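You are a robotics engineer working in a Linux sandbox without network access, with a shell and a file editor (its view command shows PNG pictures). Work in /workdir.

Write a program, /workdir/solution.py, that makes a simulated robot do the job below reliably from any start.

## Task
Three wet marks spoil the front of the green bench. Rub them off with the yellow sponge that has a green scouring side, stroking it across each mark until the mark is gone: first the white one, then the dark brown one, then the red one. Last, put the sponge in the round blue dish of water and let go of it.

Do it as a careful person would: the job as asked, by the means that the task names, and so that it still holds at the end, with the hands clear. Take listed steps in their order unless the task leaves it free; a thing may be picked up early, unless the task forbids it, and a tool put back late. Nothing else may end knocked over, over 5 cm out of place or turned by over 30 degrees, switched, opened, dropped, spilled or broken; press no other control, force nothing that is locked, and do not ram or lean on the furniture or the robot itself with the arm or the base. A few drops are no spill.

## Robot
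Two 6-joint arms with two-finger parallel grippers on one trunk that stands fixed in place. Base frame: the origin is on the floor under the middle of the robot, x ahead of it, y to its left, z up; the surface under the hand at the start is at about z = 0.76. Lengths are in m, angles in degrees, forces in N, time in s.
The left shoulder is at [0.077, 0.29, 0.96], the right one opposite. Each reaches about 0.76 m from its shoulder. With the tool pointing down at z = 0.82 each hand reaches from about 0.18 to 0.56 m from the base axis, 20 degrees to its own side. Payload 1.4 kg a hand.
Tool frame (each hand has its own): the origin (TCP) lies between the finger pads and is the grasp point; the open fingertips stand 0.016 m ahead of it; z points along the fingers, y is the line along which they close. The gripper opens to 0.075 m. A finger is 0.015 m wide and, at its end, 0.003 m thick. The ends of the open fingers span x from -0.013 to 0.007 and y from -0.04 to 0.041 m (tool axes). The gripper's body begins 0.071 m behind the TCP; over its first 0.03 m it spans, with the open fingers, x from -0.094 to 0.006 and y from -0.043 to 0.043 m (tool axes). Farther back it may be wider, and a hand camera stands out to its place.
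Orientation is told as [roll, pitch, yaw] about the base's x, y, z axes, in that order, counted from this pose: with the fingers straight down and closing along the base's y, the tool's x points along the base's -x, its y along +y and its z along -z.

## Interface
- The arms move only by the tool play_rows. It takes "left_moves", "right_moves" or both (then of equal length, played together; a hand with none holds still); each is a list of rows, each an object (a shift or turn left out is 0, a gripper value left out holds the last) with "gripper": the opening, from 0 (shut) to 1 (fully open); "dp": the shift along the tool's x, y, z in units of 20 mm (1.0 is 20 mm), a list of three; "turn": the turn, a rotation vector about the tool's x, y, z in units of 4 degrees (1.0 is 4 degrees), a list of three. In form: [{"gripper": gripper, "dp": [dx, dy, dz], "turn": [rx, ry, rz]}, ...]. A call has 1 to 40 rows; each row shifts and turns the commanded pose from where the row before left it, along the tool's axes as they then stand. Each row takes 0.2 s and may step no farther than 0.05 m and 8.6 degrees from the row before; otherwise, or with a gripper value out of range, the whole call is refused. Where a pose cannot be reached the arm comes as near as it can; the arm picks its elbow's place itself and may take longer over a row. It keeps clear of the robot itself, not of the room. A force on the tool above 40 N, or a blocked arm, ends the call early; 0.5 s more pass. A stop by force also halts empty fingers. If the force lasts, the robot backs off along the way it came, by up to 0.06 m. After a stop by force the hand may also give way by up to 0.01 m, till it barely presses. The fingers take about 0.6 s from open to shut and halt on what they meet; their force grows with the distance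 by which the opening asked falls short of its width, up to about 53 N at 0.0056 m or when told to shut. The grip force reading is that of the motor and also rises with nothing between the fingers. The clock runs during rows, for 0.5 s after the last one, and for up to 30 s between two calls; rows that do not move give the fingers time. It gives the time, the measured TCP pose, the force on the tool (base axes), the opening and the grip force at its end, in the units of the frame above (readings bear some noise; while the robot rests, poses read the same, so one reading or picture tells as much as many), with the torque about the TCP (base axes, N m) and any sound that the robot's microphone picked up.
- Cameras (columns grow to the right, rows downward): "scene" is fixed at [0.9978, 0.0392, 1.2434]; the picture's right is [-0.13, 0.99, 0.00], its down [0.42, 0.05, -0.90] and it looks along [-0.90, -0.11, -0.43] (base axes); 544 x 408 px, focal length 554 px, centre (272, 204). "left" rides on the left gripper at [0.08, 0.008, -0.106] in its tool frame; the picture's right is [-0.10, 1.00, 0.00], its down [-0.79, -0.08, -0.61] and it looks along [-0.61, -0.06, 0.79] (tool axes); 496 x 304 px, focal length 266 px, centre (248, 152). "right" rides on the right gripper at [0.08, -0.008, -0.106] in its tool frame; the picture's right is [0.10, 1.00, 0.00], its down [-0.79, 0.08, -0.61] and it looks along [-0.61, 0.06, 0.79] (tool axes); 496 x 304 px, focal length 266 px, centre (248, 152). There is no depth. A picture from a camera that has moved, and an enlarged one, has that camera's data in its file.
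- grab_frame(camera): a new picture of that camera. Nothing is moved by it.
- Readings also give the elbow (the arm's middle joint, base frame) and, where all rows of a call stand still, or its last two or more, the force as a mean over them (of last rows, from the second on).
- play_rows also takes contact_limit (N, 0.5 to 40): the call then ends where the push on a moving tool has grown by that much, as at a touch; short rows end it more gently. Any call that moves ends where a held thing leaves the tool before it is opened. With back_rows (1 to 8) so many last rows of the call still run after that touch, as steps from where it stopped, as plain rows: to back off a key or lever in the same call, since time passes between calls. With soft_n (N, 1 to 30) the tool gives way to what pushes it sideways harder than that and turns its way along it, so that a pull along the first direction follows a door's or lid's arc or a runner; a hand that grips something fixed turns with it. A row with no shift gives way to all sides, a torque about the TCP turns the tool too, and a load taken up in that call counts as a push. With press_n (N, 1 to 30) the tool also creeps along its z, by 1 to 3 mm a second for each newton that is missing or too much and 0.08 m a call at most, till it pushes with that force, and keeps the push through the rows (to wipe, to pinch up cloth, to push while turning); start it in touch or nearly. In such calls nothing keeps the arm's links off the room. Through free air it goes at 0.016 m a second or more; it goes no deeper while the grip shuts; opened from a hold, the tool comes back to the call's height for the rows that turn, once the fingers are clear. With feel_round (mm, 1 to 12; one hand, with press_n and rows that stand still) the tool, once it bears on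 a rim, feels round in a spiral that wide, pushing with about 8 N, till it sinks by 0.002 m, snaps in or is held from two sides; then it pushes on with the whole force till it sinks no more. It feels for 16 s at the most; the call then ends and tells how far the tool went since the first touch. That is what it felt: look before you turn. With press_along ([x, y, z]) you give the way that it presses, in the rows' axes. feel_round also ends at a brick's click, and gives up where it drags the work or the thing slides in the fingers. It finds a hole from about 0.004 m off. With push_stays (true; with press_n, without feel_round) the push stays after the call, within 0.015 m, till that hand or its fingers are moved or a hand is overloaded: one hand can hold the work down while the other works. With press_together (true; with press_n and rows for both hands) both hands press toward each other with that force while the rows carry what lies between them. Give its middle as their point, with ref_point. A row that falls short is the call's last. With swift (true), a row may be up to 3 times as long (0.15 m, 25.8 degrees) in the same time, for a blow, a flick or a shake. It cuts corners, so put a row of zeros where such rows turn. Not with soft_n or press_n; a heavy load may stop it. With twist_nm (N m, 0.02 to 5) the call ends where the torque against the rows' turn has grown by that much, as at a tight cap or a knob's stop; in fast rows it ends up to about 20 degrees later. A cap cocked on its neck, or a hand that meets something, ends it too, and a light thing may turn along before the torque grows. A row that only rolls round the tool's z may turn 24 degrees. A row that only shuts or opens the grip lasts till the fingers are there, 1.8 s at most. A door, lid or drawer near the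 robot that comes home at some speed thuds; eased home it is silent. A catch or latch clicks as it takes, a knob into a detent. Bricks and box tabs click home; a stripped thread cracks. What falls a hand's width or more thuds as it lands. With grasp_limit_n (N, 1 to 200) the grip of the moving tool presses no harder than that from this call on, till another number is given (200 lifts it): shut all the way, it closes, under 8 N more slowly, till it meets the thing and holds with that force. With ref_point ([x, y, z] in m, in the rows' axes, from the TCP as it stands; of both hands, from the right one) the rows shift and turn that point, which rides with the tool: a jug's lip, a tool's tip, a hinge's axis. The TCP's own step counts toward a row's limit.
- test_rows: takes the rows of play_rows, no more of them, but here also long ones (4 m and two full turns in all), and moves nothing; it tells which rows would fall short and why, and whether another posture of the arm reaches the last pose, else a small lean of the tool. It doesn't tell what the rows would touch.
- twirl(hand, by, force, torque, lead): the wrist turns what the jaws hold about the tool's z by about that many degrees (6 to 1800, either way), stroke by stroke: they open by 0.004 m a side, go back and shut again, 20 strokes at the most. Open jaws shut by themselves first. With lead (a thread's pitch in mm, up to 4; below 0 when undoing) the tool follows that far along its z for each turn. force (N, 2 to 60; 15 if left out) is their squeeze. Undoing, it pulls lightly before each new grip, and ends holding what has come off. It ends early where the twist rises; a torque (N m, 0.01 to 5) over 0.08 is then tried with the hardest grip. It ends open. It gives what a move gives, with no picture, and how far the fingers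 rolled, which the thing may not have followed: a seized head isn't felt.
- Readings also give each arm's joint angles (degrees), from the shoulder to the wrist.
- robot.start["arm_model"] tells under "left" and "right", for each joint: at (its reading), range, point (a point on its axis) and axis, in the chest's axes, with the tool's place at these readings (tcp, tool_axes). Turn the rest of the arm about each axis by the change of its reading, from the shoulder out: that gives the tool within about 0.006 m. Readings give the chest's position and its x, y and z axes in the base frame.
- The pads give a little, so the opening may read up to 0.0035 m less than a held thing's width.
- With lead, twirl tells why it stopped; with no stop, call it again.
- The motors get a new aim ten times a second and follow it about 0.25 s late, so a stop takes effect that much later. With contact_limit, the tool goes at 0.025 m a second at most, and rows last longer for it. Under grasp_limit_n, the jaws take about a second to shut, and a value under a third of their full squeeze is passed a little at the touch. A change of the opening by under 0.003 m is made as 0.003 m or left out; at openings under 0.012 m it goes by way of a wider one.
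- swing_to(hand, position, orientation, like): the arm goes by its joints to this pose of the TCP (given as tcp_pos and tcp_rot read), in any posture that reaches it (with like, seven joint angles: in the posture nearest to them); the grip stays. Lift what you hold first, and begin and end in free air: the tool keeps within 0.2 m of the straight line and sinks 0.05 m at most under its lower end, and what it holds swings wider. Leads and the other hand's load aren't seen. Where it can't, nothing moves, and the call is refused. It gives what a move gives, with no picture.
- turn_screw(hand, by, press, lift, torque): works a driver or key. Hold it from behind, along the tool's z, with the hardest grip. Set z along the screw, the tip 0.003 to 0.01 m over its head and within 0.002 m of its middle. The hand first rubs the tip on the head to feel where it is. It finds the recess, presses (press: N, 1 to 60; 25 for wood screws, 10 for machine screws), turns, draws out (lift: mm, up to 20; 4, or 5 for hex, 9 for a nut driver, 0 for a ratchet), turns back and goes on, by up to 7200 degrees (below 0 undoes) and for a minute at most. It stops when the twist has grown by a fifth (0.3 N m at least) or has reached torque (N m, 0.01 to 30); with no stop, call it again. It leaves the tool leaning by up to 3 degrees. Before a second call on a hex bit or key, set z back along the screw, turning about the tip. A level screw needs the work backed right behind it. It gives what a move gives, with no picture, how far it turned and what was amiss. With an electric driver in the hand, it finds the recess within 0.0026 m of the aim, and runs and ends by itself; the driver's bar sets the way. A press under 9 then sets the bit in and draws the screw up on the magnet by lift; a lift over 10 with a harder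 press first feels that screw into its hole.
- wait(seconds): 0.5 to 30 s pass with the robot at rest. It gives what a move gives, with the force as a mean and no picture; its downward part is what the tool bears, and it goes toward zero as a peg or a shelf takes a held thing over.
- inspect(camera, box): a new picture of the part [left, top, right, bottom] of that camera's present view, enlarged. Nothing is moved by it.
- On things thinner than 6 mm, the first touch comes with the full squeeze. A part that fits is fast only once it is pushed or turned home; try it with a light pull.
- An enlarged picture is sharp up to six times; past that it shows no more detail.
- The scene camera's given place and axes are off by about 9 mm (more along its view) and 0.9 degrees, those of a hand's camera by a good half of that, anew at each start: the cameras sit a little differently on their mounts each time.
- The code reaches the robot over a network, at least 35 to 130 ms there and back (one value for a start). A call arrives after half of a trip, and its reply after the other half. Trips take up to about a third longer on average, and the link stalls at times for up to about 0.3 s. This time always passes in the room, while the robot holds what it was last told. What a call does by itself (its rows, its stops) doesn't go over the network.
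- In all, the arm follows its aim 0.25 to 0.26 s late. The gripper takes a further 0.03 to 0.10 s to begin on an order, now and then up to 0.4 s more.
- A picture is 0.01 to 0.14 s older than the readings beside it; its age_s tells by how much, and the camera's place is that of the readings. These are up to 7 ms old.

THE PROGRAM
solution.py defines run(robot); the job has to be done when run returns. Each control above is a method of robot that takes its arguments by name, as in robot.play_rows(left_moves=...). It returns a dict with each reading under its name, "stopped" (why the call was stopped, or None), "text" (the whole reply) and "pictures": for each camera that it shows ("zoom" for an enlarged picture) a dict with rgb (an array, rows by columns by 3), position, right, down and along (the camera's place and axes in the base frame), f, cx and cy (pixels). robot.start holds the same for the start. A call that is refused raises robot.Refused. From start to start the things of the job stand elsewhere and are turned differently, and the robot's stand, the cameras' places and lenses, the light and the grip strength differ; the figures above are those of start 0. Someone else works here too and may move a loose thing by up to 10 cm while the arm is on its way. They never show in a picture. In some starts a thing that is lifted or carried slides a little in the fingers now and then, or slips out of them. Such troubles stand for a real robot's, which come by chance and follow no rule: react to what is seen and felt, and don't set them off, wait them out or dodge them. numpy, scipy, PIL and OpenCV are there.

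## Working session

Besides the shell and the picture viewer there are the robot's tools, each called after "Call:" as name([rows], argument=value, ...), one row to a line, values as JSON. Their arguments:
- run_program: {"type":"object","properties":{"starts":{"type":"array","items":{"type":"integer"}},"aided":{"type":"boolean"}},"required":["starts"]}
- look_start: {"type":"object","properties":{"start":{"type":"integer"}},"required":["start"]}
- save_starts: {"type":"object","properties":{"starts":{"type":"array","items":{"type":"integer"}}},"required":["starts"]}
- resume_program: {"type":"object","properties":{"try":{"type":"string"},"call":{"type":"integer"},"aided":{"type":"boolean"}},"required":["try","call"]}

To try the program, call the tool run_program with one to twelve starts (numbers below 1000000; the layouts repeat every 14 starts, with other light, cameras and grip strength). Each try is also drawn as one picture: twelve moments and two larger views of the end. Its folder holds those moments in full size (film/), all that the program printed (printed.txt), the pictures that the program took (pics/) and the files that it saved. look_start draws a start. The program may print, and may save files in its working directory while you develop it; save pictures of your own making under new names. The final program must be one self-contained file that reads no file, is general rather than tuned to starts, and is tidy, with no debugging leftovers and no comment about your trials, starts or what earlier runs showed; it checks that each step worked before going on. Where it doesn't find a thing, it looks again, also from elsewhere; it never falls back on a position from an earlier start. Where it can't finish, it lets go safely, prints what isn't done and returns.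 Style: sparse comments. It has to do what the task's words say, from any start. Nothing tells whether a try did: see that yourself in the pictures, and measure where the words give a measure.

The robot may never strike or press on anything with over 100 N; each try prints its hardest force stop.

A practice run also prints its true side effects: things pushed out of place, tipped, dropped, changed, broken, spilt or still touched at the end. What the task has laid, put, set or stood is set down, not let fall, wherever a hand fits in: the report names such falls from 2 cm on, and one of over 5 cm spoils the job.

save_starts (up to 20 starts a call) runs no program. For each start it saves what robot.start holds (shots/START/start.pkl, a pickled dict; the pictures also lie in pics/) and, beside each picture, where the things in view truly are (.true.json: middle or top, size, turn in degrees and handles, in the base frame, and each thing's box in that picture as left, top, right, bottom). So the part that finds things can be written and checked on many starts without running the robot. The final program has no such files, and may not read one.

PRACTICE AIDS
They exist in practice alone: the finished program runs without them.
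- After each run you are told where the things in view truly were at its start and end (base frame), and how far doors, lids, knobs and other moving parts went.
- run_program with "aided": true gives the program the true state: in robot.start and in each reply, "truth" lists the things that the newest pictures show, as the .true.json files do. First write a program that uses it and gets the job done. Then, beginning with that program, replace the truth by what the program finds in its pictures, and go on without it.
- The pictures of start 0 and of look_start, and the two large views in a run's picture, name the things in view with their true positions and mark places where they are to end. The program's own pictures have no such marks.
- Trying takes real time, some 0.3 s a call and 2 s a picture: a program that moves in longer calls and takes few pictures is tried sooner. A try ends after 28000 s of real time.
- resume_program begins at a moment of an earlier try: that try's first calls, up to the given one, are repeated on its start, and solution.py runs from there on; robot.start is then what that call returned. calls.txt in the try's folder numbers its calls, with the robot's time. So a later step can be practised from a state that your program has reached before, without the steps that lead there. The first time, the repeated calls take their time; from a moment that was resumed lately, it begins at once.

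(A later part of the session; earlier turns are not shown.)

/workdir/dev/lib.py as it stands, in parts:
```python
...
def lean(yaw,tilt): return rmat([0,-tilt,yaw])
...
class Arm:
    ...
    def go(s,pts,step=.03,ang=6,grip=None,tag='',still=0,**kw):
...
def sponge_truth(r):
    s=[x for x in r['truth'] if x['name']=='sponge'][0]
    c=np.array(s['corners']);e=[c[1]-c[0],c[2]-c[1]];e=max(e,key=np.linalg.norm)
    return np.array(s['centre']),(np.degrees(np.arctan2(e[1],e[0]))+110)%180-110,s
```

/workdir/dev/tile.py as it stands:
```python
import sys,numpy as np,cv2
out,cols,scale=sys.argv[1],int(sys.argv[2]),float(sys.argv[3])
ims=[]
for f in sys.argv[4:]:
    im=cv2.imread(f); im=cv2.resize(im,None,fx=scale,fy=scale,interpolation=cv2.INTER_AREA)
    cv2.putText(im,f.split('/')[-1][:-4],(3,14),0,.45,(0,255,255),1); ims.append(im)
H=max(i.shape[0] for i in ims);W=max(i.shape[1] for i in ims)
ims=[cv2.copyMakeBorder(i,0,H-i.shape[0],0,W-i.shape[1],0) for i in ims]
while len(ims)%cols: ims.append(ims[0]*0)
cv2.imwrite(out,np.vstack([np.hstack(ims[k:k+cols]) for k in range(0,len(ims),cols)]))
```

```bash
cd /workdir; head -26 runs/005_start3/printed.txt | cut -c1-230; python3 dev/tile.py dev/t.png 4 .7 $(ls runs/005_start3/pics/*.png | grep -v 000_)
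```

```text
[[0.5292 0.141  0.76  ]
 [0.554  0.0241 0.76  ]
 [0.4313 0.0907 0.76  ]]
above 1.9 [0.447  0.2551 0.88  ] err [ 0.002  -0.0009  0.004 ] [ 0.2 -0.3  0.4] F [0.3, -0.7, 2.4] w 0.0749 0.0 None {}
at 4.5 [0.4478 0.2555 0.7856] err [ 0.0028 -0.0005  0.0046] [ 0.3 -0.3  0.1] F [0.0, -1.2, 2.4] w 0.0749 0.0 None {}
grip 6.0 [0.4494 0.255  0.7871] err [ 0.0044 -0.001   0.0061] [ 0.2 -0.8  0.1] F [-0.4, 0.2, 0.4] w 0.0339 9.0 stopped in row 3 (left hand): the held thing left the tool; the commanded pose is now the measured one {}
grip 7.4 [0.4494 0.255  0.7871] err [0. 0. 0.] [-0.  -0.1  0. ] F [-1.1, -0.8, 1.1] w 0.0339 9.6 None {}
lift 9.1 [0.4456 0.2552 0.8298] err [-0.0038  0.0002 -0.0073] [ 0.2  1.  -0.1] F [0.0, 0.8, -3.5] w 0.0339 8.8 None {}
   sponge [0.413, 0.183, 0.892] [[0.462, 0.2, 0.88], [0.383, 0.227, 0.879], [0.362, 0.167, 0.881], [0.44, 0.14, 0.882]] 0.912
stroke 15.8 [0.5301 0.1407 0.7859] err [ 0.0293 -0.0099  0.0219] [-2.2 -6.5 -0.1] F [6.9, -1.6, 1.8] w 0.0339 9.4 None {}
   sponge [0.417, 0.182, 0.9] [[0.466, 0.199, 0.888], [0.387, 0.226, 0.886], [0.367, 0.165, 0.888], [0.444, 0.139, 0.89]] 0.92
stroke 23.2 [0.529  0.1402 0.7858] err [ 0.0282 -0.0104  0.0218] [-2.1 -6.4 -0. ] F [7.2, -2.4, -0.5] w 0.0339 9.1 None {}
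   sponge [0.419, 0.181, 0.899] [[0.468, 0.198, 0.888], [0.39, 0.225, 0.886], [0.369, 0.164, 0.887], [0.447, 0.138, 0.889]] 0.919
stroke 30.6 [0.5297 0.1421 0.7863] err [ 0.0289 -0.0085  0.0223] [-2.  -6.1  0.2] F [8.0, -2.7, 0.4] w 0.0339 9.3 None {}
   sponge [0.42, 0.18, 0.9] [[0.469, 0.197, 0.889], [0.39, 0.224, 0.887], [0.37, 0.163, 0.888], [0.448, 0.136, 0.89]] 0.92
stroke 38.0 [0.5295 0.1398 0.7862] err [ 0.0287 -0.0108  0.0222] [-2.  -6.1  0.1] F [8.2, -3.1, 0.0] w 0.0339 8.9 None {}
   sponge [0.419, 0.18, 0.899] [[0.468, 0.197, 0.888], [0.39, 0.224, 0.886], [0.369, 0.163, 0.887], [0.447, 0.137, 0.889]] 0.919
stroke 48.6 [0.5302 0.1404 0.7857] err [ 0.0294 -0.0102  0.0217] [-2.  -6.3  0.2] F [4.8, -1.7, 0.7] w 0.0339 9.3 None {}
   sponge [0.421, 0.18, 0.899] [[0.47, 0.197, 0.887], [0.391, 0.223, 0.885], [0.37, 0.163, 0.887], [0.448, 0.136, 0.888]] 0.918
stroke 59.1 [0.5298 0.1394 0.7859] err [ 0.029  -0.0112  0.0219] [-2.  -6.2  0.1] F [8.5, -2.5, -0.3] w 0.0339 8.7 None {}
   sponge [0.421, 0.18, 0.899] [[0.47, 0.197, 0.887], [0.391, 0.223, 0.885], [0.371, 0.163, 0.887], [0.449, 0.136, 0.888]] 0.918
stroke 69.7 [0.5295 0.1409 0.7855] err [ 0.0287 -0.0097  0.0215] [-2.  -6.1  0.2] F [5.3, -2.9, 1.6] w 0.0339 9.4 None {}
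   sponge [0.422, 0.18, 0.9] [[0.471, 0.197, 0.888], [0.392, 0.223, 0.886], [0.372, 0.162, 0.887], [0.45, 0.136, 0.889]] 0.919
   sponge [0.453, 0.087, 0.891] [[0.504, 0.095, 0.88], [0.432, 0.135, 0.878], [0.401, 0.078, 0.879], [0.473, 0.039, 0.881]] 0.911
stroke 78.5 [0.5614 0.0217 0.7849] err [ 0.0336 -0.0171  0.0309] [-4.  -7.3  0.2] F [9.5, -4.9, 1.6] w 0.0343 9.1 None {}
   sponge [0.455, 0.084, 0.887] [[0.507, 0.092, 0.875], [0.434, 0.132, 0.874], [0.403, 0.076, 0.875], [0.475, 0.036, 0.877]] 0.907
```

View /workdir/dev/t.png

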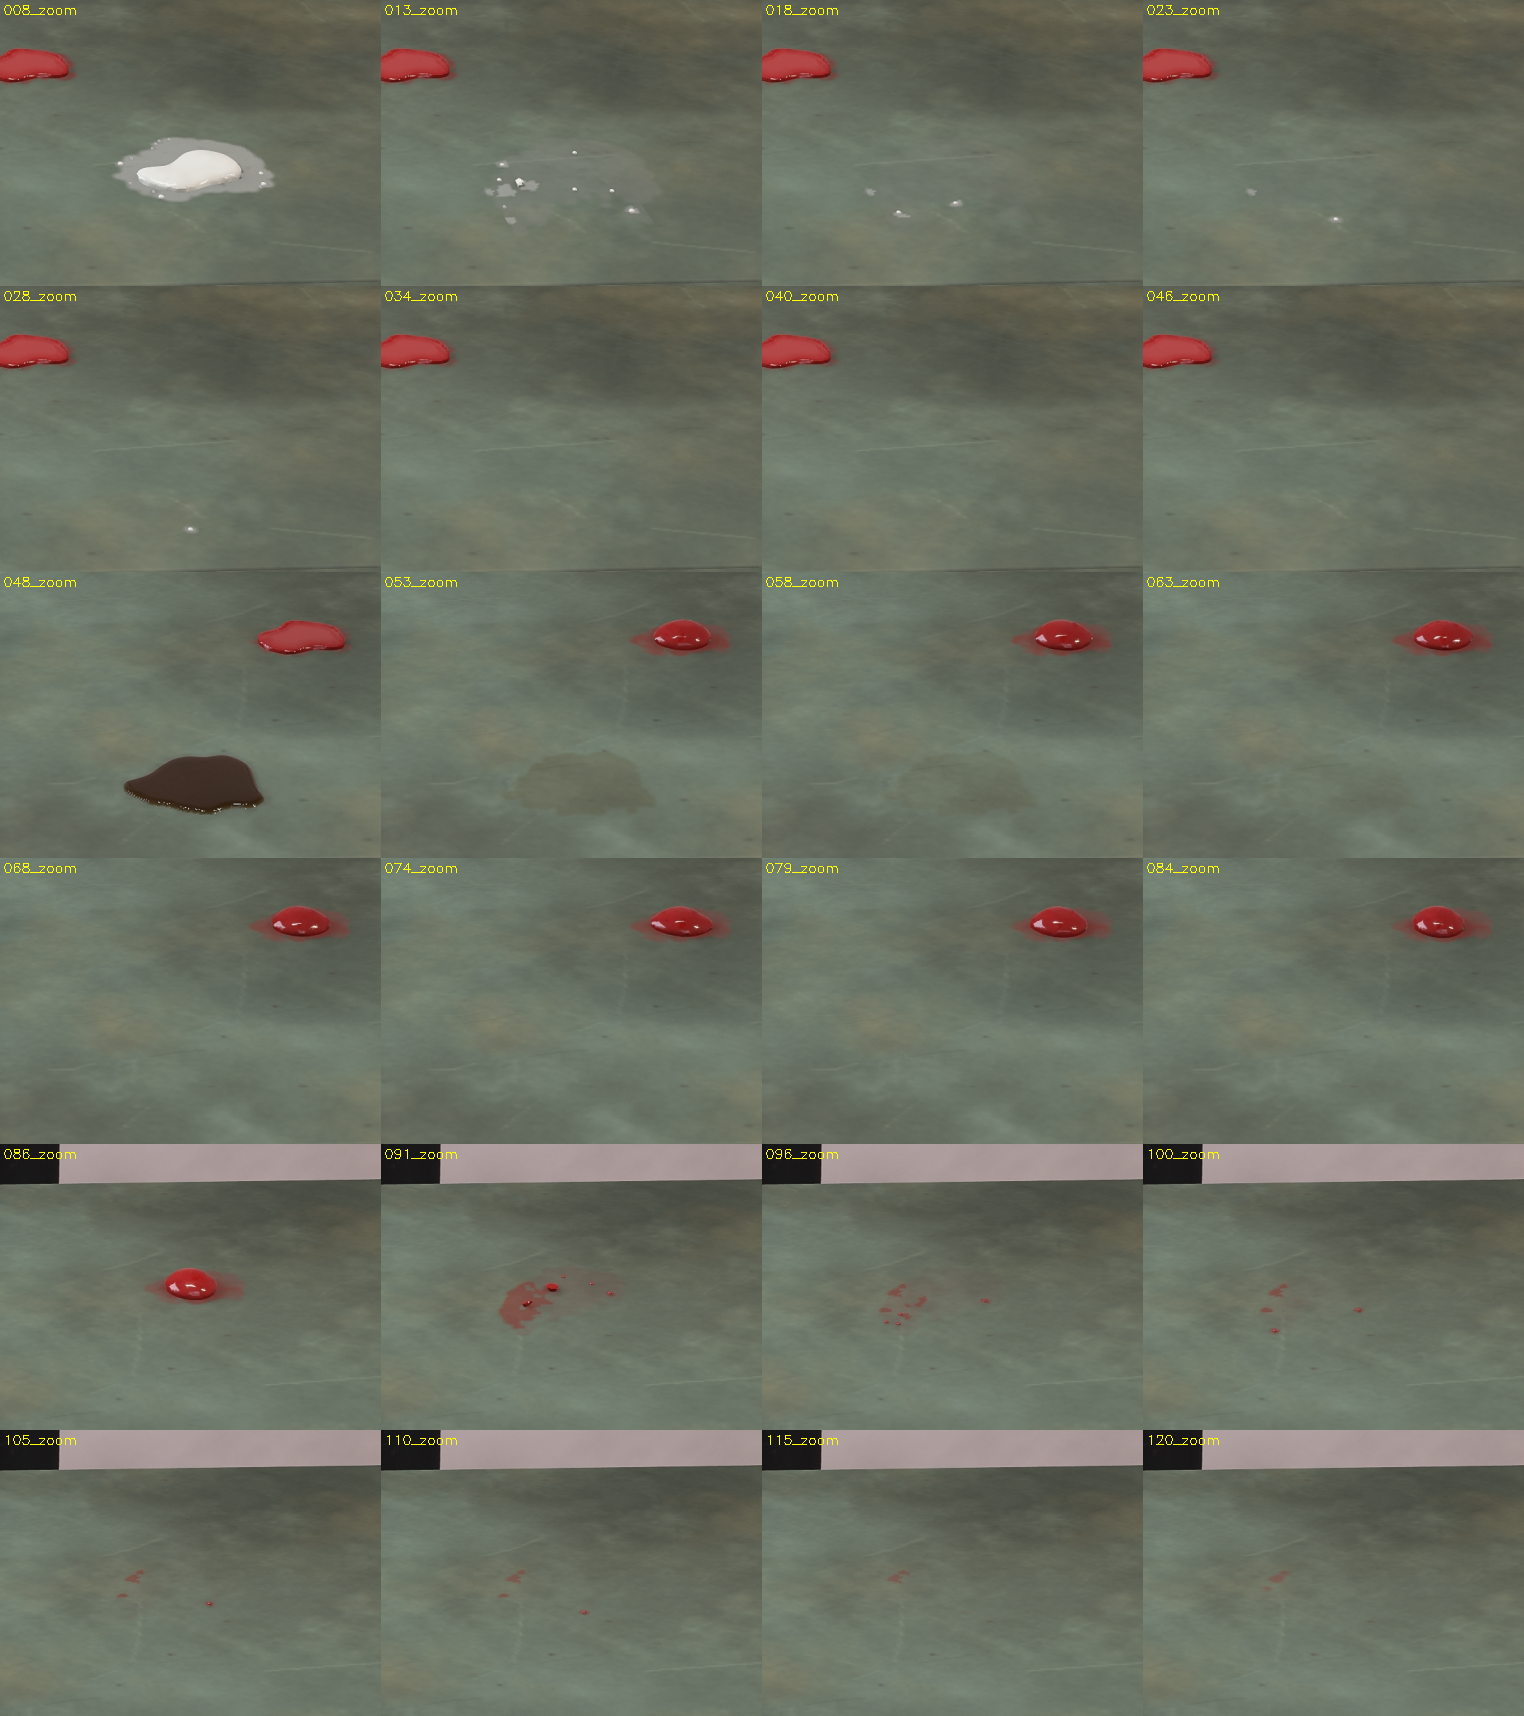

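```bash
cd /workdir; cat > solution.py <<'E'
import sys; sys.path.insert(0,'/workdir/dev')
from lib import *
np.set_printoptions(precision=4,suppress=True,linewidth=200)
def aim(eye,target):
    d=np.array(target)-eye
    R=lean(np.degrees(np.arctan2(d[1],d[0])),np.degrees(np.arctan2(np.hypot(*d[:2]),-d[2]))-22)
    return eye-R@np.array([.08,0,-.106]),R
def run(robot):
    a=Arm(robot,'left');b=Arm(robot,'right')
    log=[]
    def snap(tag,cam):
        r=robot.grab_frame(camera=cam); log.append((tag,cam,r,(a if cam!='right' else b).r))
    log.append(('start',None,robot.start,robot.start))
    for t in ([.42,.15,.76],[.55,.05,.76]):
        a.go([aim(np.array([.2,.22,1.12]),t)],tag='look'); snap('survey','left')
    for t in ([.42,-.2,.76],[.55,0,.76]):
        b.go([aim(np.array([.2,-.22,1.12]),t)],tag='look'); snap('survey','right')
    c,yaw,_=sponge_truth(robot.start)
    R=lean(yaw,40)
    d=np.array([np.cos(np.radians(yaw)),np.sin(np.radians(yaw)),0])
    for back_,up in ((.11,.1),(.045,.045)):
        c,yaw,_=sponge_truth(a.r)
        a.go([(c-d*back_+[0,0,up],R)],tag='near',still=1); snap('near','left')
    c,yaw,_=sponge_truth(log[-1][2]); R=lean(yaw,40)
    g=c+[0,0,.005]
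    a.go([(g+[0,0,.04],R),(g,R)],step=.01,tag='at',still=1); snap('at','left')
    a.go([(a.p,R)],grip=.03/.075,still=3,tag='grip')
    a.go([(a.p,a.R)],still=3,tag='grip'); snap('grip','left')
    a.go([(a.p+[0,0,.05],R)],step=.01,tag='lift'); snap('held','left')
    for P in ([.55,.2],[.62,.04],[.55,-.08],[.45,.05]):
        yaw=np.degrees(np.arctan2(P[1]-.3,P[0]-.06))
        a.go([(np.r_[P,.85],lean(yaw,40))],tag='carry',still=1); log.append(('carry','left',a.r,a.r))
    snap('held','left')
    pickle.dump(log,open('log.pkl','wb'))
E
```

```text
(no output)
```

Call:
run_program(starts=[0,1,2,4,5,7,8,9,10,12], aided=true)

```text
start 0: the program ran to its end; ended at 26 s after 24 calls; force stops 0; side effects: sponge is still touched; picture: runs/006_start0/film.png
truly, at the start (base frame, m): sponge middle [0.444, 0.137, 0.776]; blue water dish middle [0.368, -0.168, 0.787], turned 0.0 degrees; steel strip middle [0.636, 0.246, 0.761], turned 57.0 degrees; steel strip middle [0.645, 0.284, 0.761], turned 49.0 degrees; steel strip middle [0.659, 0.249, 0.761], turned 64.0 degrees
truly, at the end (base frame, m): sponge middle [0.448, 0.05, 0.826]; blue water dish middle [0.368, -0.168, 0.787], turned 0.0 degrees; steel strip middle [0.746, 0.206, 0.761], turned -8.0 degrees; steel strip middle [0.782, 0.225, 0.761], turned -22.0 degrees
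look 1.6 [0.2931 0.1883 1.0294] err [-0.0005 -0.0019 -0.0012] [0.  0.4 0.1] F [-3.0, -0.6, -2.2] w 0.075 0.1 None {}
look 2.8 [0.307  0.1697 1.058 ] err [ 0.0013  0.0011 -0.0002] [0.2 0.3 0.5] F [0.7, -0.1, 2.2] w 0.075 0.1 None {}
look 4.0 [ 0.2959 -0.2087  1.0285] err [-0.0002  0.0026 -0.0002] [0.3 0.4 0.2] F [4.3, 3.1, 3.0] w 0.075 0.0 None {}
look 5.8 [ 0.3009 -0.1574  1.061 ] err [-0.0001 -0.0009 -0.0008] [-0.3  0.5 -0.8] F [1.4, 0.3, -0.5] w 0.075 0.1 None {}
near 8.2 [0.4047 0.2402 0.8757] err [-0.0038 -0.0009 -0.0003] [0.2 0.6 0.1] F [-3.1, -1.1, -0.9] w 0.075 0.1 None {}
near 9.6 [0.4321 0.1801 0.8268] err [0.0026 0.0005 0.0058] [-0.6 -0.5 -0.1] F [-1.7, 0.7, 1.8] w 0.075 0.1 None {}
at 12.2 [0.4468 0.1363 0.7863] err [ 0.0028 -0.0007  0.0053] [-0.6 -0.4 -0.1] F [0.2, 0.0, 1.5] w 0.075 0.0 None {}
grip 14.0 [0.4487 0.1344 0.7892] err [ 0.0047 -0.0026  0.0082] [-1.3 -0.8 -0.3] F [-1.0, 0.1, 0.7] w 0.0288 10.8 stopped in row 2 (left hand): the held thing left the tool; the commanded pose is now the measured one {}
grip 15.4 [0.4488 0.1344 0.7893] err [0.0001 0.     0.0001] [0. 0. 0.] F [-1.4, 0.2, 0.2] w 0.0288 10.3 None {}
lift 17.0 [0.4447 0.1364 0.8299] err [-0.004   0.002  -0.0093] [ 0.1  1.  -0.2] F [2.7, 0.3, -3.6] w 0.0287 9.8 None {}
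carry 19.8 [0.5474 0.1978 0.8498] err [-0.0026 -0.0022 -0.0002] [ 0.   0.  -0.6] F [-8.4, 0.9, 0.6] w 0.0287 10.5 None {}
carry 21.7 [0.6199 0.0426 0.8517] err [-0.0001  0.0026  0.0017] [ 0.1 -0.2  0.4] F [-7.8, 2.5, 0.2] w 0.0287 9.5 None {}
carry 23.5 [ 0.5493 -0.0779  0.8522] err [-0.0007  0.0021  0.0022] [-0.1 -0.2  0.2] F [-4.7, 3.8, 0.1] w 0.0287 9.3 None {}
carry 25.5 [0.4484 0.0499 0.8435] err [-0.0016 -0.0001 -0.0065] [ 0.7  1.  -0.1] F [3.0, -2.8, -1.0] w 0.0287 9.8 None {}

start 1: the program ran to its end; ended at 26 s after 24 calls; force stops 0; side effects: sponge is still touched; picture: runs/006_start1/film.png
truly, at the start (base frame, m): sponge middle [0.448, 0.219, 0.776]; blue water dish middle [0.351, -0.161, 0.787], turned 25.0 degrees
truly, at the end (base frame, m): sponge middle [0.474, 0.058, 0.812]; blue water dish middle [0.351, -0.161, 0.787], turned 25.0 degrees
look 1.4 [0.2932 0.1895 1.0301] err [-0.0004 -0.0007 -0.0005] [0.  0.8 0.1] F [3.8, -2.5, 2.5] w 0.075 0.1 None {}
look 2.6 [0.3058 0.1694 1.0571] err [ 0.0001  0.0008 -0.0011] [0.4 0.5 0.7] F [4.0, -2.2, 4.4] w 0.075 0.1 None {}
look 4.2 [ 0.2962 -0.2117  1.0287] err [ 0.0001 -0.0004 -0.    ] [-0.3  0.6 -0.1] F [0.4, 0.1, 0.0] w 0.075 0.1 None {}
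look 6.1 [ 0.3009 -0.1583  1.0608] err [-0.0001 -0.0018 -0.001 ] [-0.4  0.6 -0.7] F [2.3, -0.9, 1.1] w 0.075 0.1 None {}
near 8.7 [0.3477 0.1797 0.8775] err [0.0023 0.0003 0.0015] [-0.5 -0.1 -0.1] F [0.4, -1.0, -0.1] w 0.075 0.0 None {}
near 10.1 [0.4061 0.2009 0.8217] err [ 0.0001 -0.0019  0.0007] [-0.1 -0.2  0.1] F [-4.9, 1.7, 2.8] w 0.075 0.0 None {}
at 12.8 [0.4544 0.2212 0.7931] err [0.0044 0.0002 0.0121] [ 0.3 -1.3  0.3] F [-4.2, 0.2, 8.8] w 0.075 0.1 None {}
grip 15.2 [0.4537 0.2268 0.7923] err [0.0037 0.0058 0.0113] [ 1.9 -1.3  0.7] F [-3.8, 0.1, 7.8] w 0.0319 11.9 None {}
grip 16.6 [0.4537 0.2268 0.7923] err [0.0037 0.0058 0.0113] [ 1.9 -1.3  0.7] F [-4.1, 0.7, 7.0] w 0.0319 11.9 None {}
lift 18.2 [0.446  0.2247 0.825 ] err [-0.004   0.0037 -0.006 ] [ 1.   0.9 -0.2] F [-0.3, 0.7, -2.2] w 0.0316 10.3 None {}
carry 20.2 [0.5491 0.199  0.8528] err [-0.0009 -0.001   0.0028] [-0.2 -0.7  0.4] F [-5.1, -0.1, 0.2] w 0.0315 9.1 None {}
carry 22.3 [0.6195 0.0416 0.8544] err [-0.0005  0.0016  0.0044] [-0.4 -0.6  0.5] F [-12.9, 6.0, -0.6] w 0.0315 10.3 None {}
carry 24.1 [ 0.5522 -0.08    0.855 ] err [0.0022 0.     0.005 ] [-0.2 -0.6  0.4] F [-7.4, 6.0, 0.1] w 0.0315 10.2 None {}
carry 26.1 [0.449  0.0499 0.8448] err [-0.001  -0.0001 -0.0052] [ 0.7  0.8 -0. ] F [5.9, -5.1, -1.7] w 0.0315 10.4 None {}

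start 2: the program ran to its end; ended at 25 s after 24 calls; force stops 0; side effects: sponge is still touched; picture: runs/006_start2/film.png
truly, at the start (base frame, m): sponge middle [0.342, 0.136, 0.776]; blue water dish middle [0.585, -0.218, 0.787], turned 24.0 degrees; steel strip middle [0.418, 0.341, 0.761], turned 102.0 degrees; steel strip middle [0.396, 0.374, 0.761], turned 94.0 degrees; steel strip middle [0.431, 0.36, 0.761], turned 109.0 degrees; steel strip middle [0.38, 0.398, 0.761], turned 81.0 degrees; steel strip middle [0.451, 0.386, 0.761], turned 115.0 degrees; steel strip middle [0.523, 0.391, 0.761], turned 37.0 degrees; steel strip middle [0.434, 0.471, 0.761], turned 56.0 degrees
truly, at the end (base frame, m): sponge middle [0.447, 0.052, 0.833]; blue water dish middle [0.585, -0.218, 0.787], turned 24.0 degrees; steel strip middle [0.418, 0.341, 0.761], turned 102.0 degrees; steel strip middle [0.431, 0.36, 0.761], turned 109.0 degrees; steel strip middle [0.396, 0.374, 0.761], turned 94.0 degrees; steel strip middle [0.451, 0.386, 0.761], turned 115.0 degrees; steel strip middle [0.523, 0.391, 0.761], turned 37.0 degrees; steel strip middle [0.38, 0.398, 0.761], turned 81.0 degrees; steel strip middle [0.536, 0.429, 0.761], turned 23.0 degrees; steel strip middle [0.502, 0.452, 0.761], turned 39.0 degrees; steel strip middle [0.541, 0.455, 0.761], turned 27.0 degrees; steel strip middle [0.434, 0.471, 0.761], turned 56.0 degrees; steel strip middle [0.485, 0.473, 0.761], turned 40.0 degrees
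look 1.4 [0.2947 0.1886 1.0309] err [ 0.0011 -0.0016  0.0003] [0.  0.4 0.2] F [2.7, -2.0, 3.5] w 0.075 0.1 None {}
look 2.6 [0.3067 0.1694 1.0586] err [0.001  0.0008 0.0004] [0.1 0.3 0.4] F [1.8, -0.3, 2.3] w 0.075 0.0 None {}
look 4.2 [ 0.2958 -0.2098  1.0274] err [-0.0003  0.0015 -0.0013] [-0.1  0.3 -0.1] F [4.8, 3.2, 3.5] w 0.075 0.1 None {}
look 6.0 [ 0.3015 -0.1575  1.0611] err [ 0.0005 -0.001  -0.0007] [-0.1  0.2 -0.9] F [3.4, 0.9, 2.7] w 0.075 0.0 None {}
near 8.2 [0.2586 0.2054 0.8781] err [ 0.0014 -0.0007  0.0021] [ 0.1 -0.1  0.3] F [0.0, -2.1, 4.3] w 0.075 0.0 None {}
near 9.6 [0.3041 0.1667 0.8189] err [-0.0032  0.002  -0.0021] [ 0.1  0.5 -0.2] F [-1.1, 3.0, 1.0] w 0.075 0.1 None {}
at 12.2 [0.344  0.1353 0.7831] err [ 0.002  -0.0007  0.0021] [-0.2 -0.1 -0.2] F [0.2, -0.2, 2.1] w 0.075 0.1 None {}
grip 14.0 [0.346  0.1342 0.7847] err [ 0.004  -0.0018  0.0037] [-0.7 -0.8 -0.2] F [-0.1, 1.1, 2.6] w 0.0309 11.4 None {}
grip 15.4 [0.346  0.1342 0.7847] err [ 0.004  -0.0018  0.0037] [-0.7 -0.8 -0.2] F [-1.1, -0.3, 2.6] w 0.0309 10.9 None {}
lift 17.0 [0.3403 0.1377 0.8263] err [-0.0017  0.0017 -0.0047] [ 0.1  0.6 -0.2] F [0.1, -0.1, -3.4] w 0.0309 10.5 None {}
carry 19.5 [0.5501 0.1984 0.8523] err [ 0.0001 -0.0016  0.0023] [-0.2 -0.4 -0.4] F [-8.1, 0.0, 0.1] w 0.0309 10.6 None {}
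carry 21.4 [0.62   0.0418 0.8548] err [0.     0.0018 0.0048] [-0.2 -0.5  0.2] F [-5.8, 2.4, 0.0] w 0.0309 11.0 None {}
carry 23.2 [ 0.5519 -0.0791  0.8544] err [0.0019 0.0009 0.0044] [-0.4 -0.1  0.2] F [-12.5, 9.1, -0.3] w 0.0309 10.7 None {}
carry 25.1 [0.4498 0.0509 0.8455] err [-0.0002  0.0009 -0.0045] [ 0.4  0.6 -0. ] F [3.0, -3.4, -0.4] w 0.0309 10.4 None {}

start 4: the program ran to its end; ended at 27 s after 24 calls; force stops 0; side effects: sponge is still touched; picture: runs/006_start4/film.png
truly, at the start (base frame, m): sponge middle [0.566, 0.155, 0.776]; blue water dish middle [0.496, -0.307, 0.787], turned 79.0 degrees
truly, at the end (base frame, m): sponge middle [0.447, 0.055, 0.828]; blue water dish middle [0.496, -0.307, 0.787], turned 79.0 degrees; steel strip middle [0.736, 0.246, 0.761], turned 57.0 degrees; steel strip middle [0.759, 0.249, 0.761], turned 64.0 degrees; steel strip middle [0.745, 0.284, 0.761], turned 49.0 degrees; steel strip middle [0.75, 0.312, 0.761], turned 36.0 degrees; steel strip middle [0.792, 0.254, 0.761], turned 70.0 degrees; steel strip middle [0.846, 0.206, 0.761], turned -8.0 degrees
look 2.4 [0.2903 0.1908 1.0301] err [-0.0033  0.0006 -0.0005] [-0.2  0.6  0.2] F [-2.8, 2.9, -4.1] w 0.075 0.1 None {}
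look 3.8 [0.3054 0.1675 1.0575] err [-0.0003 -0.0011 -0.0007] [0.1 0.5 0.3] F [0.6, 1.1, 0.1] w 0.075 0.2 None {}
look 5.2 [ 0.2966 -0.21    1.0283] err [ 0.0005  0.0013 -0.0004] [ 0.2  0.4 -0.1] F [-0.4, 2.0, -0.4] w 0.075 0.0 None {}
look 7.1 [ 0.3029 -0.159   1.0614] err [ 0.0019 -0.0025 -0.0004] [-0.3  0.6 -0.8] F [2.3, 1.1, 1.8] w 0.075 0.2 None {}
near 9.9 [0.4718 0.2143 0.8775] err [-0.0016  0.      0.0015] [0.4 0.2 0.4] F [-2.5, -0.2, 1.1] w 0.075 0.1 None {}
near 11.4 [0.5271 0.1806 0.8232] err [-0.001   0.0013  0.0022] [ 0.   0.2 -0. ] F [-4.6, 2.1, 1.6] w 0.075 0.0 None {}
at 14.2 [0.5697 0.1554 0.7894] err [0.0037 0.0004 0.0084] [-0.3 -0.8 -0.1] F [1.0, 0.2, 2.1] w 0.075 0.0 None {}
grip 16.2 [0.5733 0.1547 0.7919] err [ 0.0073 -0.0003  0.0109] [-0.6 -1.6 -0.1] F [-0.1, 0.3, 0.3] w 0.0296 9.9 stopped in row 1 (left hand): the held thing left the tool; the commanded pose is now the measured one {}
grip 17.7 [0.5733 0.1547 0.7919] err [0. 0. 0.] [0. 0. 0.] F [-0.1, -0.3, 0.9] w 0.0296 10.1 None {}
lift 19.4 [0.5681 0.1558 0.8288] err [-0.0052  0.0011 -0.0131] [ 0.3  1.7 -0.1] F [-2.6, 0.4, -2.7] w 0.0294 9.2 None {}
carry 21.2 [0.5471 0.1975 0.8411] err [-0.0029 -0.0025 -0.0089] [ 0.3  1.4 -0.8] F [5.1, -2.1, -0.7] w 0.0294 9.0 None {}
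carry 23.2 [0.6206 0.041  0.8524] err [0.0006 0.001  0.0024] [-0.1 -0.2  0.5] F [-10.5, 5.3, -1.6] w 0.0294 8.9 None {}
carry 25.0 [ 0.5484 -0.0802  0.8538] err [-0.0016 -0.0002  0.0038] [-0.1 -0.2  0.2] F [-7.0, 4.7, -0.4] w 0.0294 9.2 None {}
carry 27.1 [0.448  0.0509 0.8457] err [-0.002   0.0009 -0.0043] [ 0.8  1.1 -0.1] F [2.5, -2.9, -1.0] w 0.0294 8.9 None {}

start 5: the program ran to its end; ended at 28 s after 24 calls; force stops 0; side effects: none; picture: runs/006_start5/film.png
truly, at the start (base frame, m): sponge middle [0.511, 0.193, 0.776]; blue water dish middle [0.465, -0.211, 0.787], turned 89.0 degrees
truly, at the end (base frame, m): sponge middle [0.513, 0.192, 0.776]; blue water dish middle [0.465, -0.211, 0.787], turned 89.0 degrees; steel strip middle [0.796, 0.256, 0.761], turned -8.0 degrees
look 2.6 [0.2917 0.1921 1.0313] err [-0.0019  0.0019  0.0007] [-0.   0.2  0. ] F [-4.0, 3.3, -2.8] w 0.0749 0.0 None {}
look 3.9 [0.3074 0.1701 1.0589] err [0.0017 0.0015 0.0007] [0.  0.5 0.5] F [1.4, -0.8, 1.9] w 0.0749 0.2 None {}
look 5.2 [ 0.2954 -0.2089  1.0284] err [-0.0007  0.0024 -0.0003] [0.3 0.4 0.1] F [3.9, 3.2, 2.8] w 0.0749 0.1 None {}
look 7.1 [ 0.3021 -0.1574  1.0614] err [ 0.0011 -0.0009 -0.0004] [-0.3  0.1 -0.6] F [3.2, 0.9, 3.2] w 0.0749 0.1 None {}
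near 10.0 [0.4806 0.2986 0.8778] err [-0.0008 -0.0004  0.0018] [ 0.5 -0.3  0.1] F [-5.9, -2.2, -0.3] w 0.0749 0.1 None {}
near 11.4 [0.5005 0.2361 0.8276] err [ 0.0016 -0.0002  0.0066] [-0.3 -1.  -0. ] F [1.1, 0.7, 1.0] w 0.0749 0.1 None {}
at 14.2 [0.5133 0.1923 0.7919] err [ 0.0023 -0.0007  0.0109] [-0.8 -0.9  0. ] F [0.2, 1.2, 4.0] w 0.0749 0.0 None {}
grip 16.2 [0.5172 0.1875 0.7979] err [ 0.0062 -0.0055  0.0169] [-2.5 -1.8 -0.1] F [-0.9, 0.4, 1.8] w 0.029 3.2 stopped in row 2 (left hand): the held thing left the tool; the commanded pose is now the measured one {}
grip 17.6 [0.5172 0.1875 0.7979] err [0. 0. 0.] [ 0.  -0.1 -0. ] F [-0.7, -0.2, 2.0] w 0.029 3.0 None {}
lift 19.3 [0.5121 0.19   0.8345] err [-0.0051  0.0025 -0.0134] [0.6 1.1 0. ] F [0.1, 0.5, -2.2] w 0.0287 0.1 None {}
carry 22.4 [0.5448 0.2024 0.8405] err [-0.0052  0.0024 -0.0095] [ 1.1  1.2 -0.3] F [-2.3, 0.6, 0.7] w 0.0287 0.0 None {}
carry 24.5 [0.6212 0.0421 0.8452] err [ 0.0012  0.0021 -0.0048] [ 0.4 -0.2  0.5] F [4.8, -2.1, 1.3] w 0.0287 0.0 None {}
carry 26.4 [ 0.5496 -0.0791  0.8464] err [-0.0004  0.0009 -0.0036] [ 0.4 -0.2  0.1] F [-12.3, 9.1, -0.1] w 0.0287 0.0 None {}
carry 28.4 [0.448  0.0502 0.8391] err [-0.002   0.0002 -0.0109] [ 0.9  0.8 -0.1] F [3.3, -3.1, -0.8] w 0.0287 0.2 None {}

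start 7: the program ran to its end; ended at 29 s after 24 calls; force stops 0; side effects: sponge is still touched; picture: runs/006_start7/film.png
truly, at the start (base frame, m): sponge middle [0.504, 0.185, 0.776]; blue water dish middle [0.391, -0.133, 0.787], turned -170.0 degrees
truly, at the end (base frame, m): sponge middle [0.447, 0.067, 0.806]; blue water dish middle [0.391, -0.133, 0.787], turned -170.0 degrees
look 2.5 [0.2907 0.1929 1.0301] err [-0.0029  0.0027 -0.0005] [-0.2  0.3 -0. ] F [-0.4, 0.8, -1.4] w 0.075 0.0 None {}
look 3.8 [0.3054 0.1705 1.058 ] err [-0.0003  0.0019 -0.0002] [0.3 0.4 0.6] F [0.5, 0.6, 0.4] w 0.075 0.1 None {}
look 5.4 [ 0.2968 -0.21    1.0288] err [0.0007 0.0013 0.0001] [-0.1  0.4 -0.3] F [2.8, 1.6, 2.8] w 0.075 0.1 None {}
look 7.3 [ 0.302  -0.1577  1.0599] err [ 0.001  -0.0012 -0.0019] [-0.5  0.6 -0.4] F [1.5, 1.5, 1.7] w 0.075 0.2 None {}
near 11.1 [0.4483 0.0899 0.8778] err [-0.0007  0.0002  0.0018] [-0.6 -0.  -0.1] F [-4.6, 4.9, -1.0] w 0.075 0.1 None {}
near 12.6 [0.4845 0.1443 0.8255] err [ 0.003  -0.0017  0.0045] [-1.  -0.6  0.2] F [-0.3, -0.3, 2.6] w 0.075 0.0 None {}
at 15.2 [0.5047 0.1844 0.7916] err [ 0.0007 -0.0006  0.0106] [ 0.   0.1 -0.3] F [-1.7, -0.8, 4.2] w 0.075 0.0 None {}
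grip 17.0 [0.5055 0.1897 0.7977] err [0.0015 0.0047 0.0167] [ 2.3 -0.5 -0.7] F [-1.0, -0.6, 3.3] w 0.0294 7.0 stopped in row 1 (left hand): the held thing left the tool; the commanded pose is now the measured one {}
grip 18.4 [0.5055 0.1896 0.7978] err [ 0.     -0.0001  0.0001] [0. 0. 0.] F [0.0, -0.1, 2.2] w 0.0294 6.9 None {}
lift 20.0 [0.5024 0.1895 0.8344] err [-0.0031 -0.0002 -0.0133] [ 0.4  1.1 -0.2] F [0.2, -1.6, -3.1] w 0.0286 3.7 None {}
carry 23.3 [0.5461 0.1986 0.8407] err [-0.0039 -0.0014 -0.0093] [-0.6  0.7  0.5] F [-0.9, -0.1, -0.8] w 0.0286 3.4 None {}
carry 25.2 [0.622  0.0413 0.8513] err [0.002  0.0013 0.0013] [-0.8 -0.4  0.6] F [-9.0, 3.8, -0.1] w 0.0286 3.6 None {}
carry 27.0 [ 0.5525 -0.0799  0.854 ] err [0.0025 0.0001 0.004 ] [-1.1 -0.3  0.5] F [-6.8, 5.0, -0.4] w 0.0286 3.6 None {}
carry 29.0 [0.4498 0.0488 0.8406] err [-0.0002 -0.0012 -0.0094] [-0.3  0.9  0.2] F [3.7, -2.4, -1.0] w 0.0286 3.7 None {}

start 8: the program ran to its end; ended at 27 s after 24 calls; force stops 0; side effects: sponge is still touched; picture: runs/006_start8/film.png
truly, at the start (base frame, m): sponge middle [0.56, 0.167, 0.776]; blue water dish middle [0.501, -0.302, 0.787], turned 63.0 degrees
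truly, at the end (base frame, m): sponge middle [0.448, 0.058, 0.827]; blue water dish middle [0.501, -0.302, 0.787], turned 63.0 degrees; steel strip middle [0.846, 0.206, 0.761], turned -8.0 degrees
look 2.4 [0.2905 0.1912 1.0293] err [-0.0031  0.001  -0.0013] [-0.1  0.4  0. ] F [-4.9, 2.9, -4.4] w 0.0749 0.1 None {}
look 3.7 [0.3068 0.1694 1.0578] err [ 0.0011  0.0008 -0.0004] [0.4 0.5 0.4] F [1.4, 1.5, 1.2] w 0.0749 0.0 None {}
look 4.9 [ 0.2966 -0.209   1.0272] err [ 0.0005  0.0023 -0.0015] [ 0.1  0.4 -0.1] F [3.0, 2.4, 1.5] w 0.0749 0.0 None {}
look 6.8 [ 0.3024 -0.1575  1.0612] err [ 0.0014 -0.001  -0.0006] [-0.4  0.5 -0.6] F [2.0, 0.6, 1.9] w 0.0749 0.1 None {}
near 9.4 [0.4535 0.1849 0.8807] err [ 0.0015 -0.003   0.0047] [-0.1 -0.7 -0.8] F [0.5, 0.6, 2.3] w 0.0749 0.2 None {}
near 11.0 [0.5148 0.1754 0.8237] err [-0.001  -0.0001  0.0027] [ 0.  -0.2 -0. ] F [-5.0, 0.9, 1.3] w 0.0749 0.1 None {}
at 13.8 [0.564  0.1649 0.789 ] err [ 0.004  -0.0021  0.008 ] [-0.2 -0.8  0. ] F [0.9, -0.8, 1.8] w 0.0749 0.0 None {}
grip 16.1 [0.5666 0.1645 0.7903] err [ 0.0066 -0.0025  0.0093] [-0.3 -1.6  0.1] F [-0.7, 0.2, 1.5] w 0.0318 12.0 None {}
grip 17.5 [0.5667 0.1645 0.7904] err [ 0.0067 -0.0025  0.0094] [-0.3 -1.6  0.1] F [-0.7, -0.3, 3.1] w 0.0318 11.2 None {}
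lift 19.3 [0.5568 0.1671 0.8207] err [-0.0032  0.0001 -0.0103] [0.4 1.1 0.1] F [0.2, -0.5, -3.1] w 0.0315 11.4 None {}
carry 20.6 [0.5529 0.1988 0.8465] err [ 0.0029 -0.0012 -0.0035] [0.2 0.1 0.4] F [3.8, -0.6, -0.4] w 0.0315 10.4 None {}
carry 22.6 [0.6202 0.0413 0.8546] err [0.0002 0.0013 0.0046] [-0.1 -0.5  0.6] F [-9.8, 4.5, -0.1] w 0.0315 11.1 None {}
carry 24.5 [ 0.5506 -0.0787  0.8561] err [0.0006 0.0013 0.0061] [-0.4 -0.5  0.5] F [-12.3, 8.4, -0.2] w 0.0315 10.6 None {}
carry 26.5 [0.4489 0.0493 0.8457] err [-0.0011 -0.0007 -0.0043] [ 0.6  0.5 -0. ] F [3.0, -3.4, -1.3] w 0.0315 10.2 None {}

start 9: the program ran to its end; ended at 27 s after 24 calls; force stops 0; side effects: sponge is still touched; picture: runs/006_start9/film.png
truly, at the start (base frame, m): sponge middle [0.503, 0.236, 0.776]; blue water dish middle [0.423, -0.198, 0.787], turned -51.0 degrees
truly, at the end (base frame, m): sponge middle [0.45, 0.056, 0.828]; blue water dish middle [0.423, -0.198, 0.787], turned -51.0 degrees
look 2.8 [0.291  0.1915 1.0292] err [-0.0026  0.0013 -0.0014] [-0.3  0.2 -0.2] F [-4.2, 3.2, -3.8] w 0.075 0.1 None {}
look 4.1 [0.3067 0.1701 1.0563] err [ 0.001   0.0015 -0.0019] [0.4 0.4 0.4] F [1.2, -0.1, 1.4] w 0.075 0.0 None {}
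look 5.8 [ 0.298  -0.2101  1.0287] err [ 0.0019  0.0012 -0.    ] [-0.1  0.3 -0.2] F [2.2, 1.0, 1.5] w 0.075 0.1 None {}
look 7.8 [ 0.3014 -0.1573  1.0592] err [ 0.0004 -0.0008 -0.0026] [-0.2  0.4 -0.7] F [3.0, 1.9, 4.3] w 0.075 0.1 None {}
near 10.3 [0.3947 0.2532 0.8783] err [0.0009 0.0037 0.0023] [ 0.3 -0.4 -0.4] F [-0.5, -0.4, 2.0] w 0.075 0.0 None {}
near 11.8 [0.4577 0.2435 0.8203] err [-0.0006  0.002  -0.0007] [ 0.2  0.1 -0.4] F [-3.8, 0.3, 0.4] w 0.075 0.0 None {}
at 14.5 [0.5056 0.2363 0.7861] err [0.0026 0.0003 0.0051] [ 0.1 -0.4 -0.3] F [0.0, -0.3, 1.9] w 0.075 0.1 None {}
grip 16.5 [0.5078 0.2355 0.7869] err [ 0.0048 -0.0005  0.0059] [-0.1 -1.1  0. ] F [-0.7, 0.5, 1.9] w 0.0315 12.4 None {}
grip 17.9 [0.5078 0.2355 0.7869] err [ 0.0048 -0.0005  0.0059] [-0.1 -1.1  0. ] F [-2.3, 0.9, 3.7] w 0.0315 12.0 None {}
lift 19.6 [0.4993 0.237  0.8246] err [-0.0037  0.001  -0.0064] [0.2 1.  0. ] F [0.1, -0.4, -1.8] w 0.0312 11.6 None {}
carry 21.1 [0.5519 0.2011 0.8523] err [0.0019 0.0011 0.0023] [-0.1 -0.5  0.4] F [-2.6, 0.8, 0.0] w 0.0312 11.6 None {}
carry 23.1 [0.621  0.041  0.8529] err [0.001  0.001  0.0029] [-0.  -0.4  0.3] F [-9.5, 4.4, -0.9] w 0.0312 11.7 None {}
carry 25.0 [ 0.5507 -0.0817  0.8616] err [ 0.0007 -0.0017  0.0116] [-0.7 -0.7  0.1] F [-1.7, 0.8, 1.7] w 0.0312 11.5 None {}
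carry 27.1 [0.4493 0.0482 0.8429] err [-0.0007 -0.0018 -0.0071] [ 0.5  0.9 -0.2] F [4.9, -2.9, -0.9] w 0.0312 11.6 None {}

start 10: the program ran to its end; ended at 25 s after 24 calls; force stops 0; side effects: sponge is still touched; picture: runs/006_start10/film.png
truly, at the start (base frame, m): sponge middle [0.54, 0.147, 0.776]; blue water dish middle [0.472, -0.302, 0.787], turned -172.0 degrees
truly, at the end (base frame, m): sponge middle [0.444, 0.042, 0.828]; blue water dish middle [0.472, -0.302, 0.787], turned -172.0 degrees; steel strip middle [0.736, 0.246, 0.761], turned 57.0 degrees; steel strip middle [0.759, 0.249, 0.761], turned 64.0 degrees; steel strip middle [0.745, 0.284, 0.761], turned 49.0 degrees; steel strip middle [0.75, 0.312, 0.761], turned 36.0 degrees
look 2.4 [0.2914 0.1937 1.0304] err [-0.0022  0.0035 -0.0002] [-0.1  0.3 -0.1] F [-2.6, 2.7, -3.5] w 0.0751 0.1 None {}
look 3.6 [0.3062 0.1693 1.0573] err [ 0.0005  0.0007 -0.0009] [0.  0.5 0.6] F [-1.4, 2.2, -2.3] w 0.0751 0.0 None {}
look 5.2 [ 0.2959 -0.2122  1.0273] err [-0.0002 -0.0009 -0.0014] [-0.4  0.8  0.2] F [0.8, 1.5, -0.2] w 0.0751 0.1 None {}
look 7.0 [ 0.3017 -0.1582  1.0602] err [ 0.0007 -0.0017 -0.0016] [-0.4  0.4 -0.7] F [3.6, 0.9, 3.4] w 0.0751 0.1 None {}
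near 9.6 [0.4562 0.2173 0.8801] err [ 0.0004 -0.0005  0.0041] [ 0.2 -0.3  0.2] F [-0.8, 0.5, 1.4] w 0.0751 0.0 None {}
near 11.1 [0.5018 0.1794 0.8244] err [-0.0038  0.0034  0.0034] [ 0.1  0.2 -0.4] F [-3.4, 1.9, 2.3] w 0.0751 0.2 None {}
at 13.7 [0.544  0.1479 0.7873] err [0.004  0.0009 0.0063] [-0.2 -0.7 -0.4] F [1.9, 1.2, 1.9] w 0.0751 0.1 None {}
grip 14.8 [0.5468 0.1472 0.7889] err [0.0068 0.0002 0.0079] [-0.4 -1.3 -0.2] F [0.8, 0.7, 2.0] w 0.0296 6.8 stopped in row 2 (left hand): the held thing left the tool; the commanded pose is now the measured one {}
grip 16.2 [0.5482 0.1472 0.7907] err [0.0014 0.     0.0018] [-0.1 -0.4  0.1] F [0.2, -0.1, -0.1] w 0.0296 6.6 None {}
lift 17.8 [0.5438 0.1492 0.8295] err [-0.003   0.002  -0.0094] [ 0.2  1.  -0. ] F [2.5, 0.1, -3.3] w 0.0296 5.7 None {}
carry 19.6 [0.5486 0.1976 0.8437] err [-0.0014 -0.0024 -0.0063] [ 0.1  0.9 -0.7] F [4.6, -1.4, -2.0] w 0.0296 5.4 None {}
carry 21.6 [0.6213 0.0414 0.8558] err [0.0013 0.0014 0.0058] [-0.2 -0.3  0.4] F [-7.4, 4.4, 0.2] w 0.0296 5.8 None {}
carry 23.3 [ 0.5506 -0.0801  0.8531] err [ 0.0006 -0.0001  0.0031] [-0.3 -0.3  0.1] F [-6.8, 4.8, -0.4] w 0.0296 5.4 None {}
carry 25.3 [0.45   0.0464 0.8453] err [ 0.     -0.0036 -0.0047] [ 0.3  0.5 -0.2] F [3.0, -2.1, -0.2] w 0.0296 4.9 None {}

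start 12: the program ran to its end; ended at 26 s after 24 calls; force stops 0; side effects: none; picture: runs/006_start12/film.png
truly, at the start (base frame, m): sponge middle [0.538, 0.239, 0.776]; blue water dish middle [0.516, -0.199, 0.787], turned 127.0 degrees
truly, at the end (base frame, m): sponge middle [0.53, 0.245, 0.776]; blue water dish middle [0.516, -0.199, 0.787], turned 127.0 degrees
look 1.4 [0.2954 0.1882 1.0293] err [ 0.0018 -0.002  -0.0013] [-0.3  0.5  0.5] F [2.8, -0.2, 1.1] w 0.075 0.0 None {}
look 2.6 [0.3061 0.1672 1.0592] err [ 0.0004 -0.0014  0.001 ] [-0.5  0.4  0.3] F [1.0, -0.7, 1.4] w 0.075 0.0 None {}
look 4.3 [ 0.2958 -0.2121  1.0292] err [-0.0003 -0.0008  0.0005] [-0.2  0.2 -0.2] F [3.2, 1.9, 2.3] w 0.075 0.1 None {}
look 6.1 [ 0.3012 -0.1578  1.0618] err [ 0.0002 -0.0013  0.    ] [-0.2  0.4 -0.5] F [2.8, 1.1, 2.2] w 0.075 0.1 None {}
near 8.9 [0.4386 0.1837 0.8768] err [-0.0041 -0.0003  0.0008] [ 0.1  0.4 -0.7] F [-2.0, 0.6, 0.8] w 0.075 0.0 None {}
near 10.4 [0.4942 0.2182 0.8232] err [-0.0048  0.0017  0.0022] [0.4 0.1 0.1] F [-3.9, 0.3, 0.1] w 0.075 0.1 None {}
at 13.0 [0.5425 0.237  0.7914] err [ 0.0045 -0.002   0.0104] [ 0.1 -1.3  0.1] F [-0.7, -0.2, 3.2] w 0.075 0.0 None {}
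grip 14.9 [0.5454 0.2376 0.7927] err [ 0.0074 -0.0014  0.0117] [-0.  -2.2  0.2] F [0.4, -1.6, 3.4] w 0.0301 3.1 None {}
grip 16.2 [0.5453 0.2376 0.7927] err [ 0.0073 -0.0014  0.0117] [-0.  -2.2  0.2] F [0.0, -1.1, 3.2] w 0.0301 2.9 None {}
lift 18.0 [0.5343 0.2397 0.8067] err [-0.0037  0.0007 -0.0243] [0.6 0.6 0.1] F [0.0, 0.4, 0.3] w 0.0297 0.1 stopped in row 4 (left hand): the held thing left the tool; the commanded pose is now the measured one {}
carry 20.3 [0.5453 0.2002 0.8415] err [-0.0047  0.0002 -0.0085] [0.3 1.  0.3] F [0.0, -0.8, -2.3] w 0.0297 0.0 None {}
carry 22.2 [0.6229 0.0433 0.8579] err [0.0029 0.0033 0.0079] [-0.5 -0.5  0.4] F [-5.8, 3.3, 0.5] w 0.0297 0.0 None {}
carry 24.0 [ 0.5489 -0.079   0.8556] err [-0.0011  0.001   0.0056] [-0.4 -0.3  0.1] F [-7.1, 4.9, -0.4] w 0.0297 0.1 None {}
carry 26.0 [0.4507 0.0495 0.8466] err [ 0.0007 -0.0005 -0.0034] [ 0.4  0.5 -0.1] F [5.3, -2.4, -0.4] w 0.0297 0.0 None {}
```

```bash
cd /workdir; ls runs/006_start5 runs/006_start5/pics | head -40 | tr '\n' ' '; python3 - <<'E'
import pickle,numpy as np,cv2,glob
rows=[]
for s in (1,5,7,12,9):
    log=pickle.load(open(glob.glob(f'runs/006_start{s}/**/log.pkl',recursive=True)[0],'rb'))
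    ims=[r['pictures'][c]['rgb'] for t,c,r,_ in log if t in('near','at','grip','held')][:5]
    rows.append(np.hstack(ims))
cv2.imwrite('dev/t.png',cv2.resize(np.vstack(rows)[...,::-1],None,fx=.64,fy=.64,interpolation=cv2.INTER_AREA))
E
```

```text
runs/006_start5: calls.txt film film.png log.pkl pics printed.txt solution.py  runs/006_start5/pics: 000_left.json 000_left.png 000_right.json 000_right.png 000_scene.json 000_scene.png 002_left.json 002_left.png 004_left.json 004_left.png 007_right.json 007_right.png 009_right.json 009_right.png 011_left.json 011_left.png 014_left.json 014_left.png 016_left.json 016_left.png 020_left.json 020_left.png 022_left.json 022_left.png 028_left.json 028_left.png 
```

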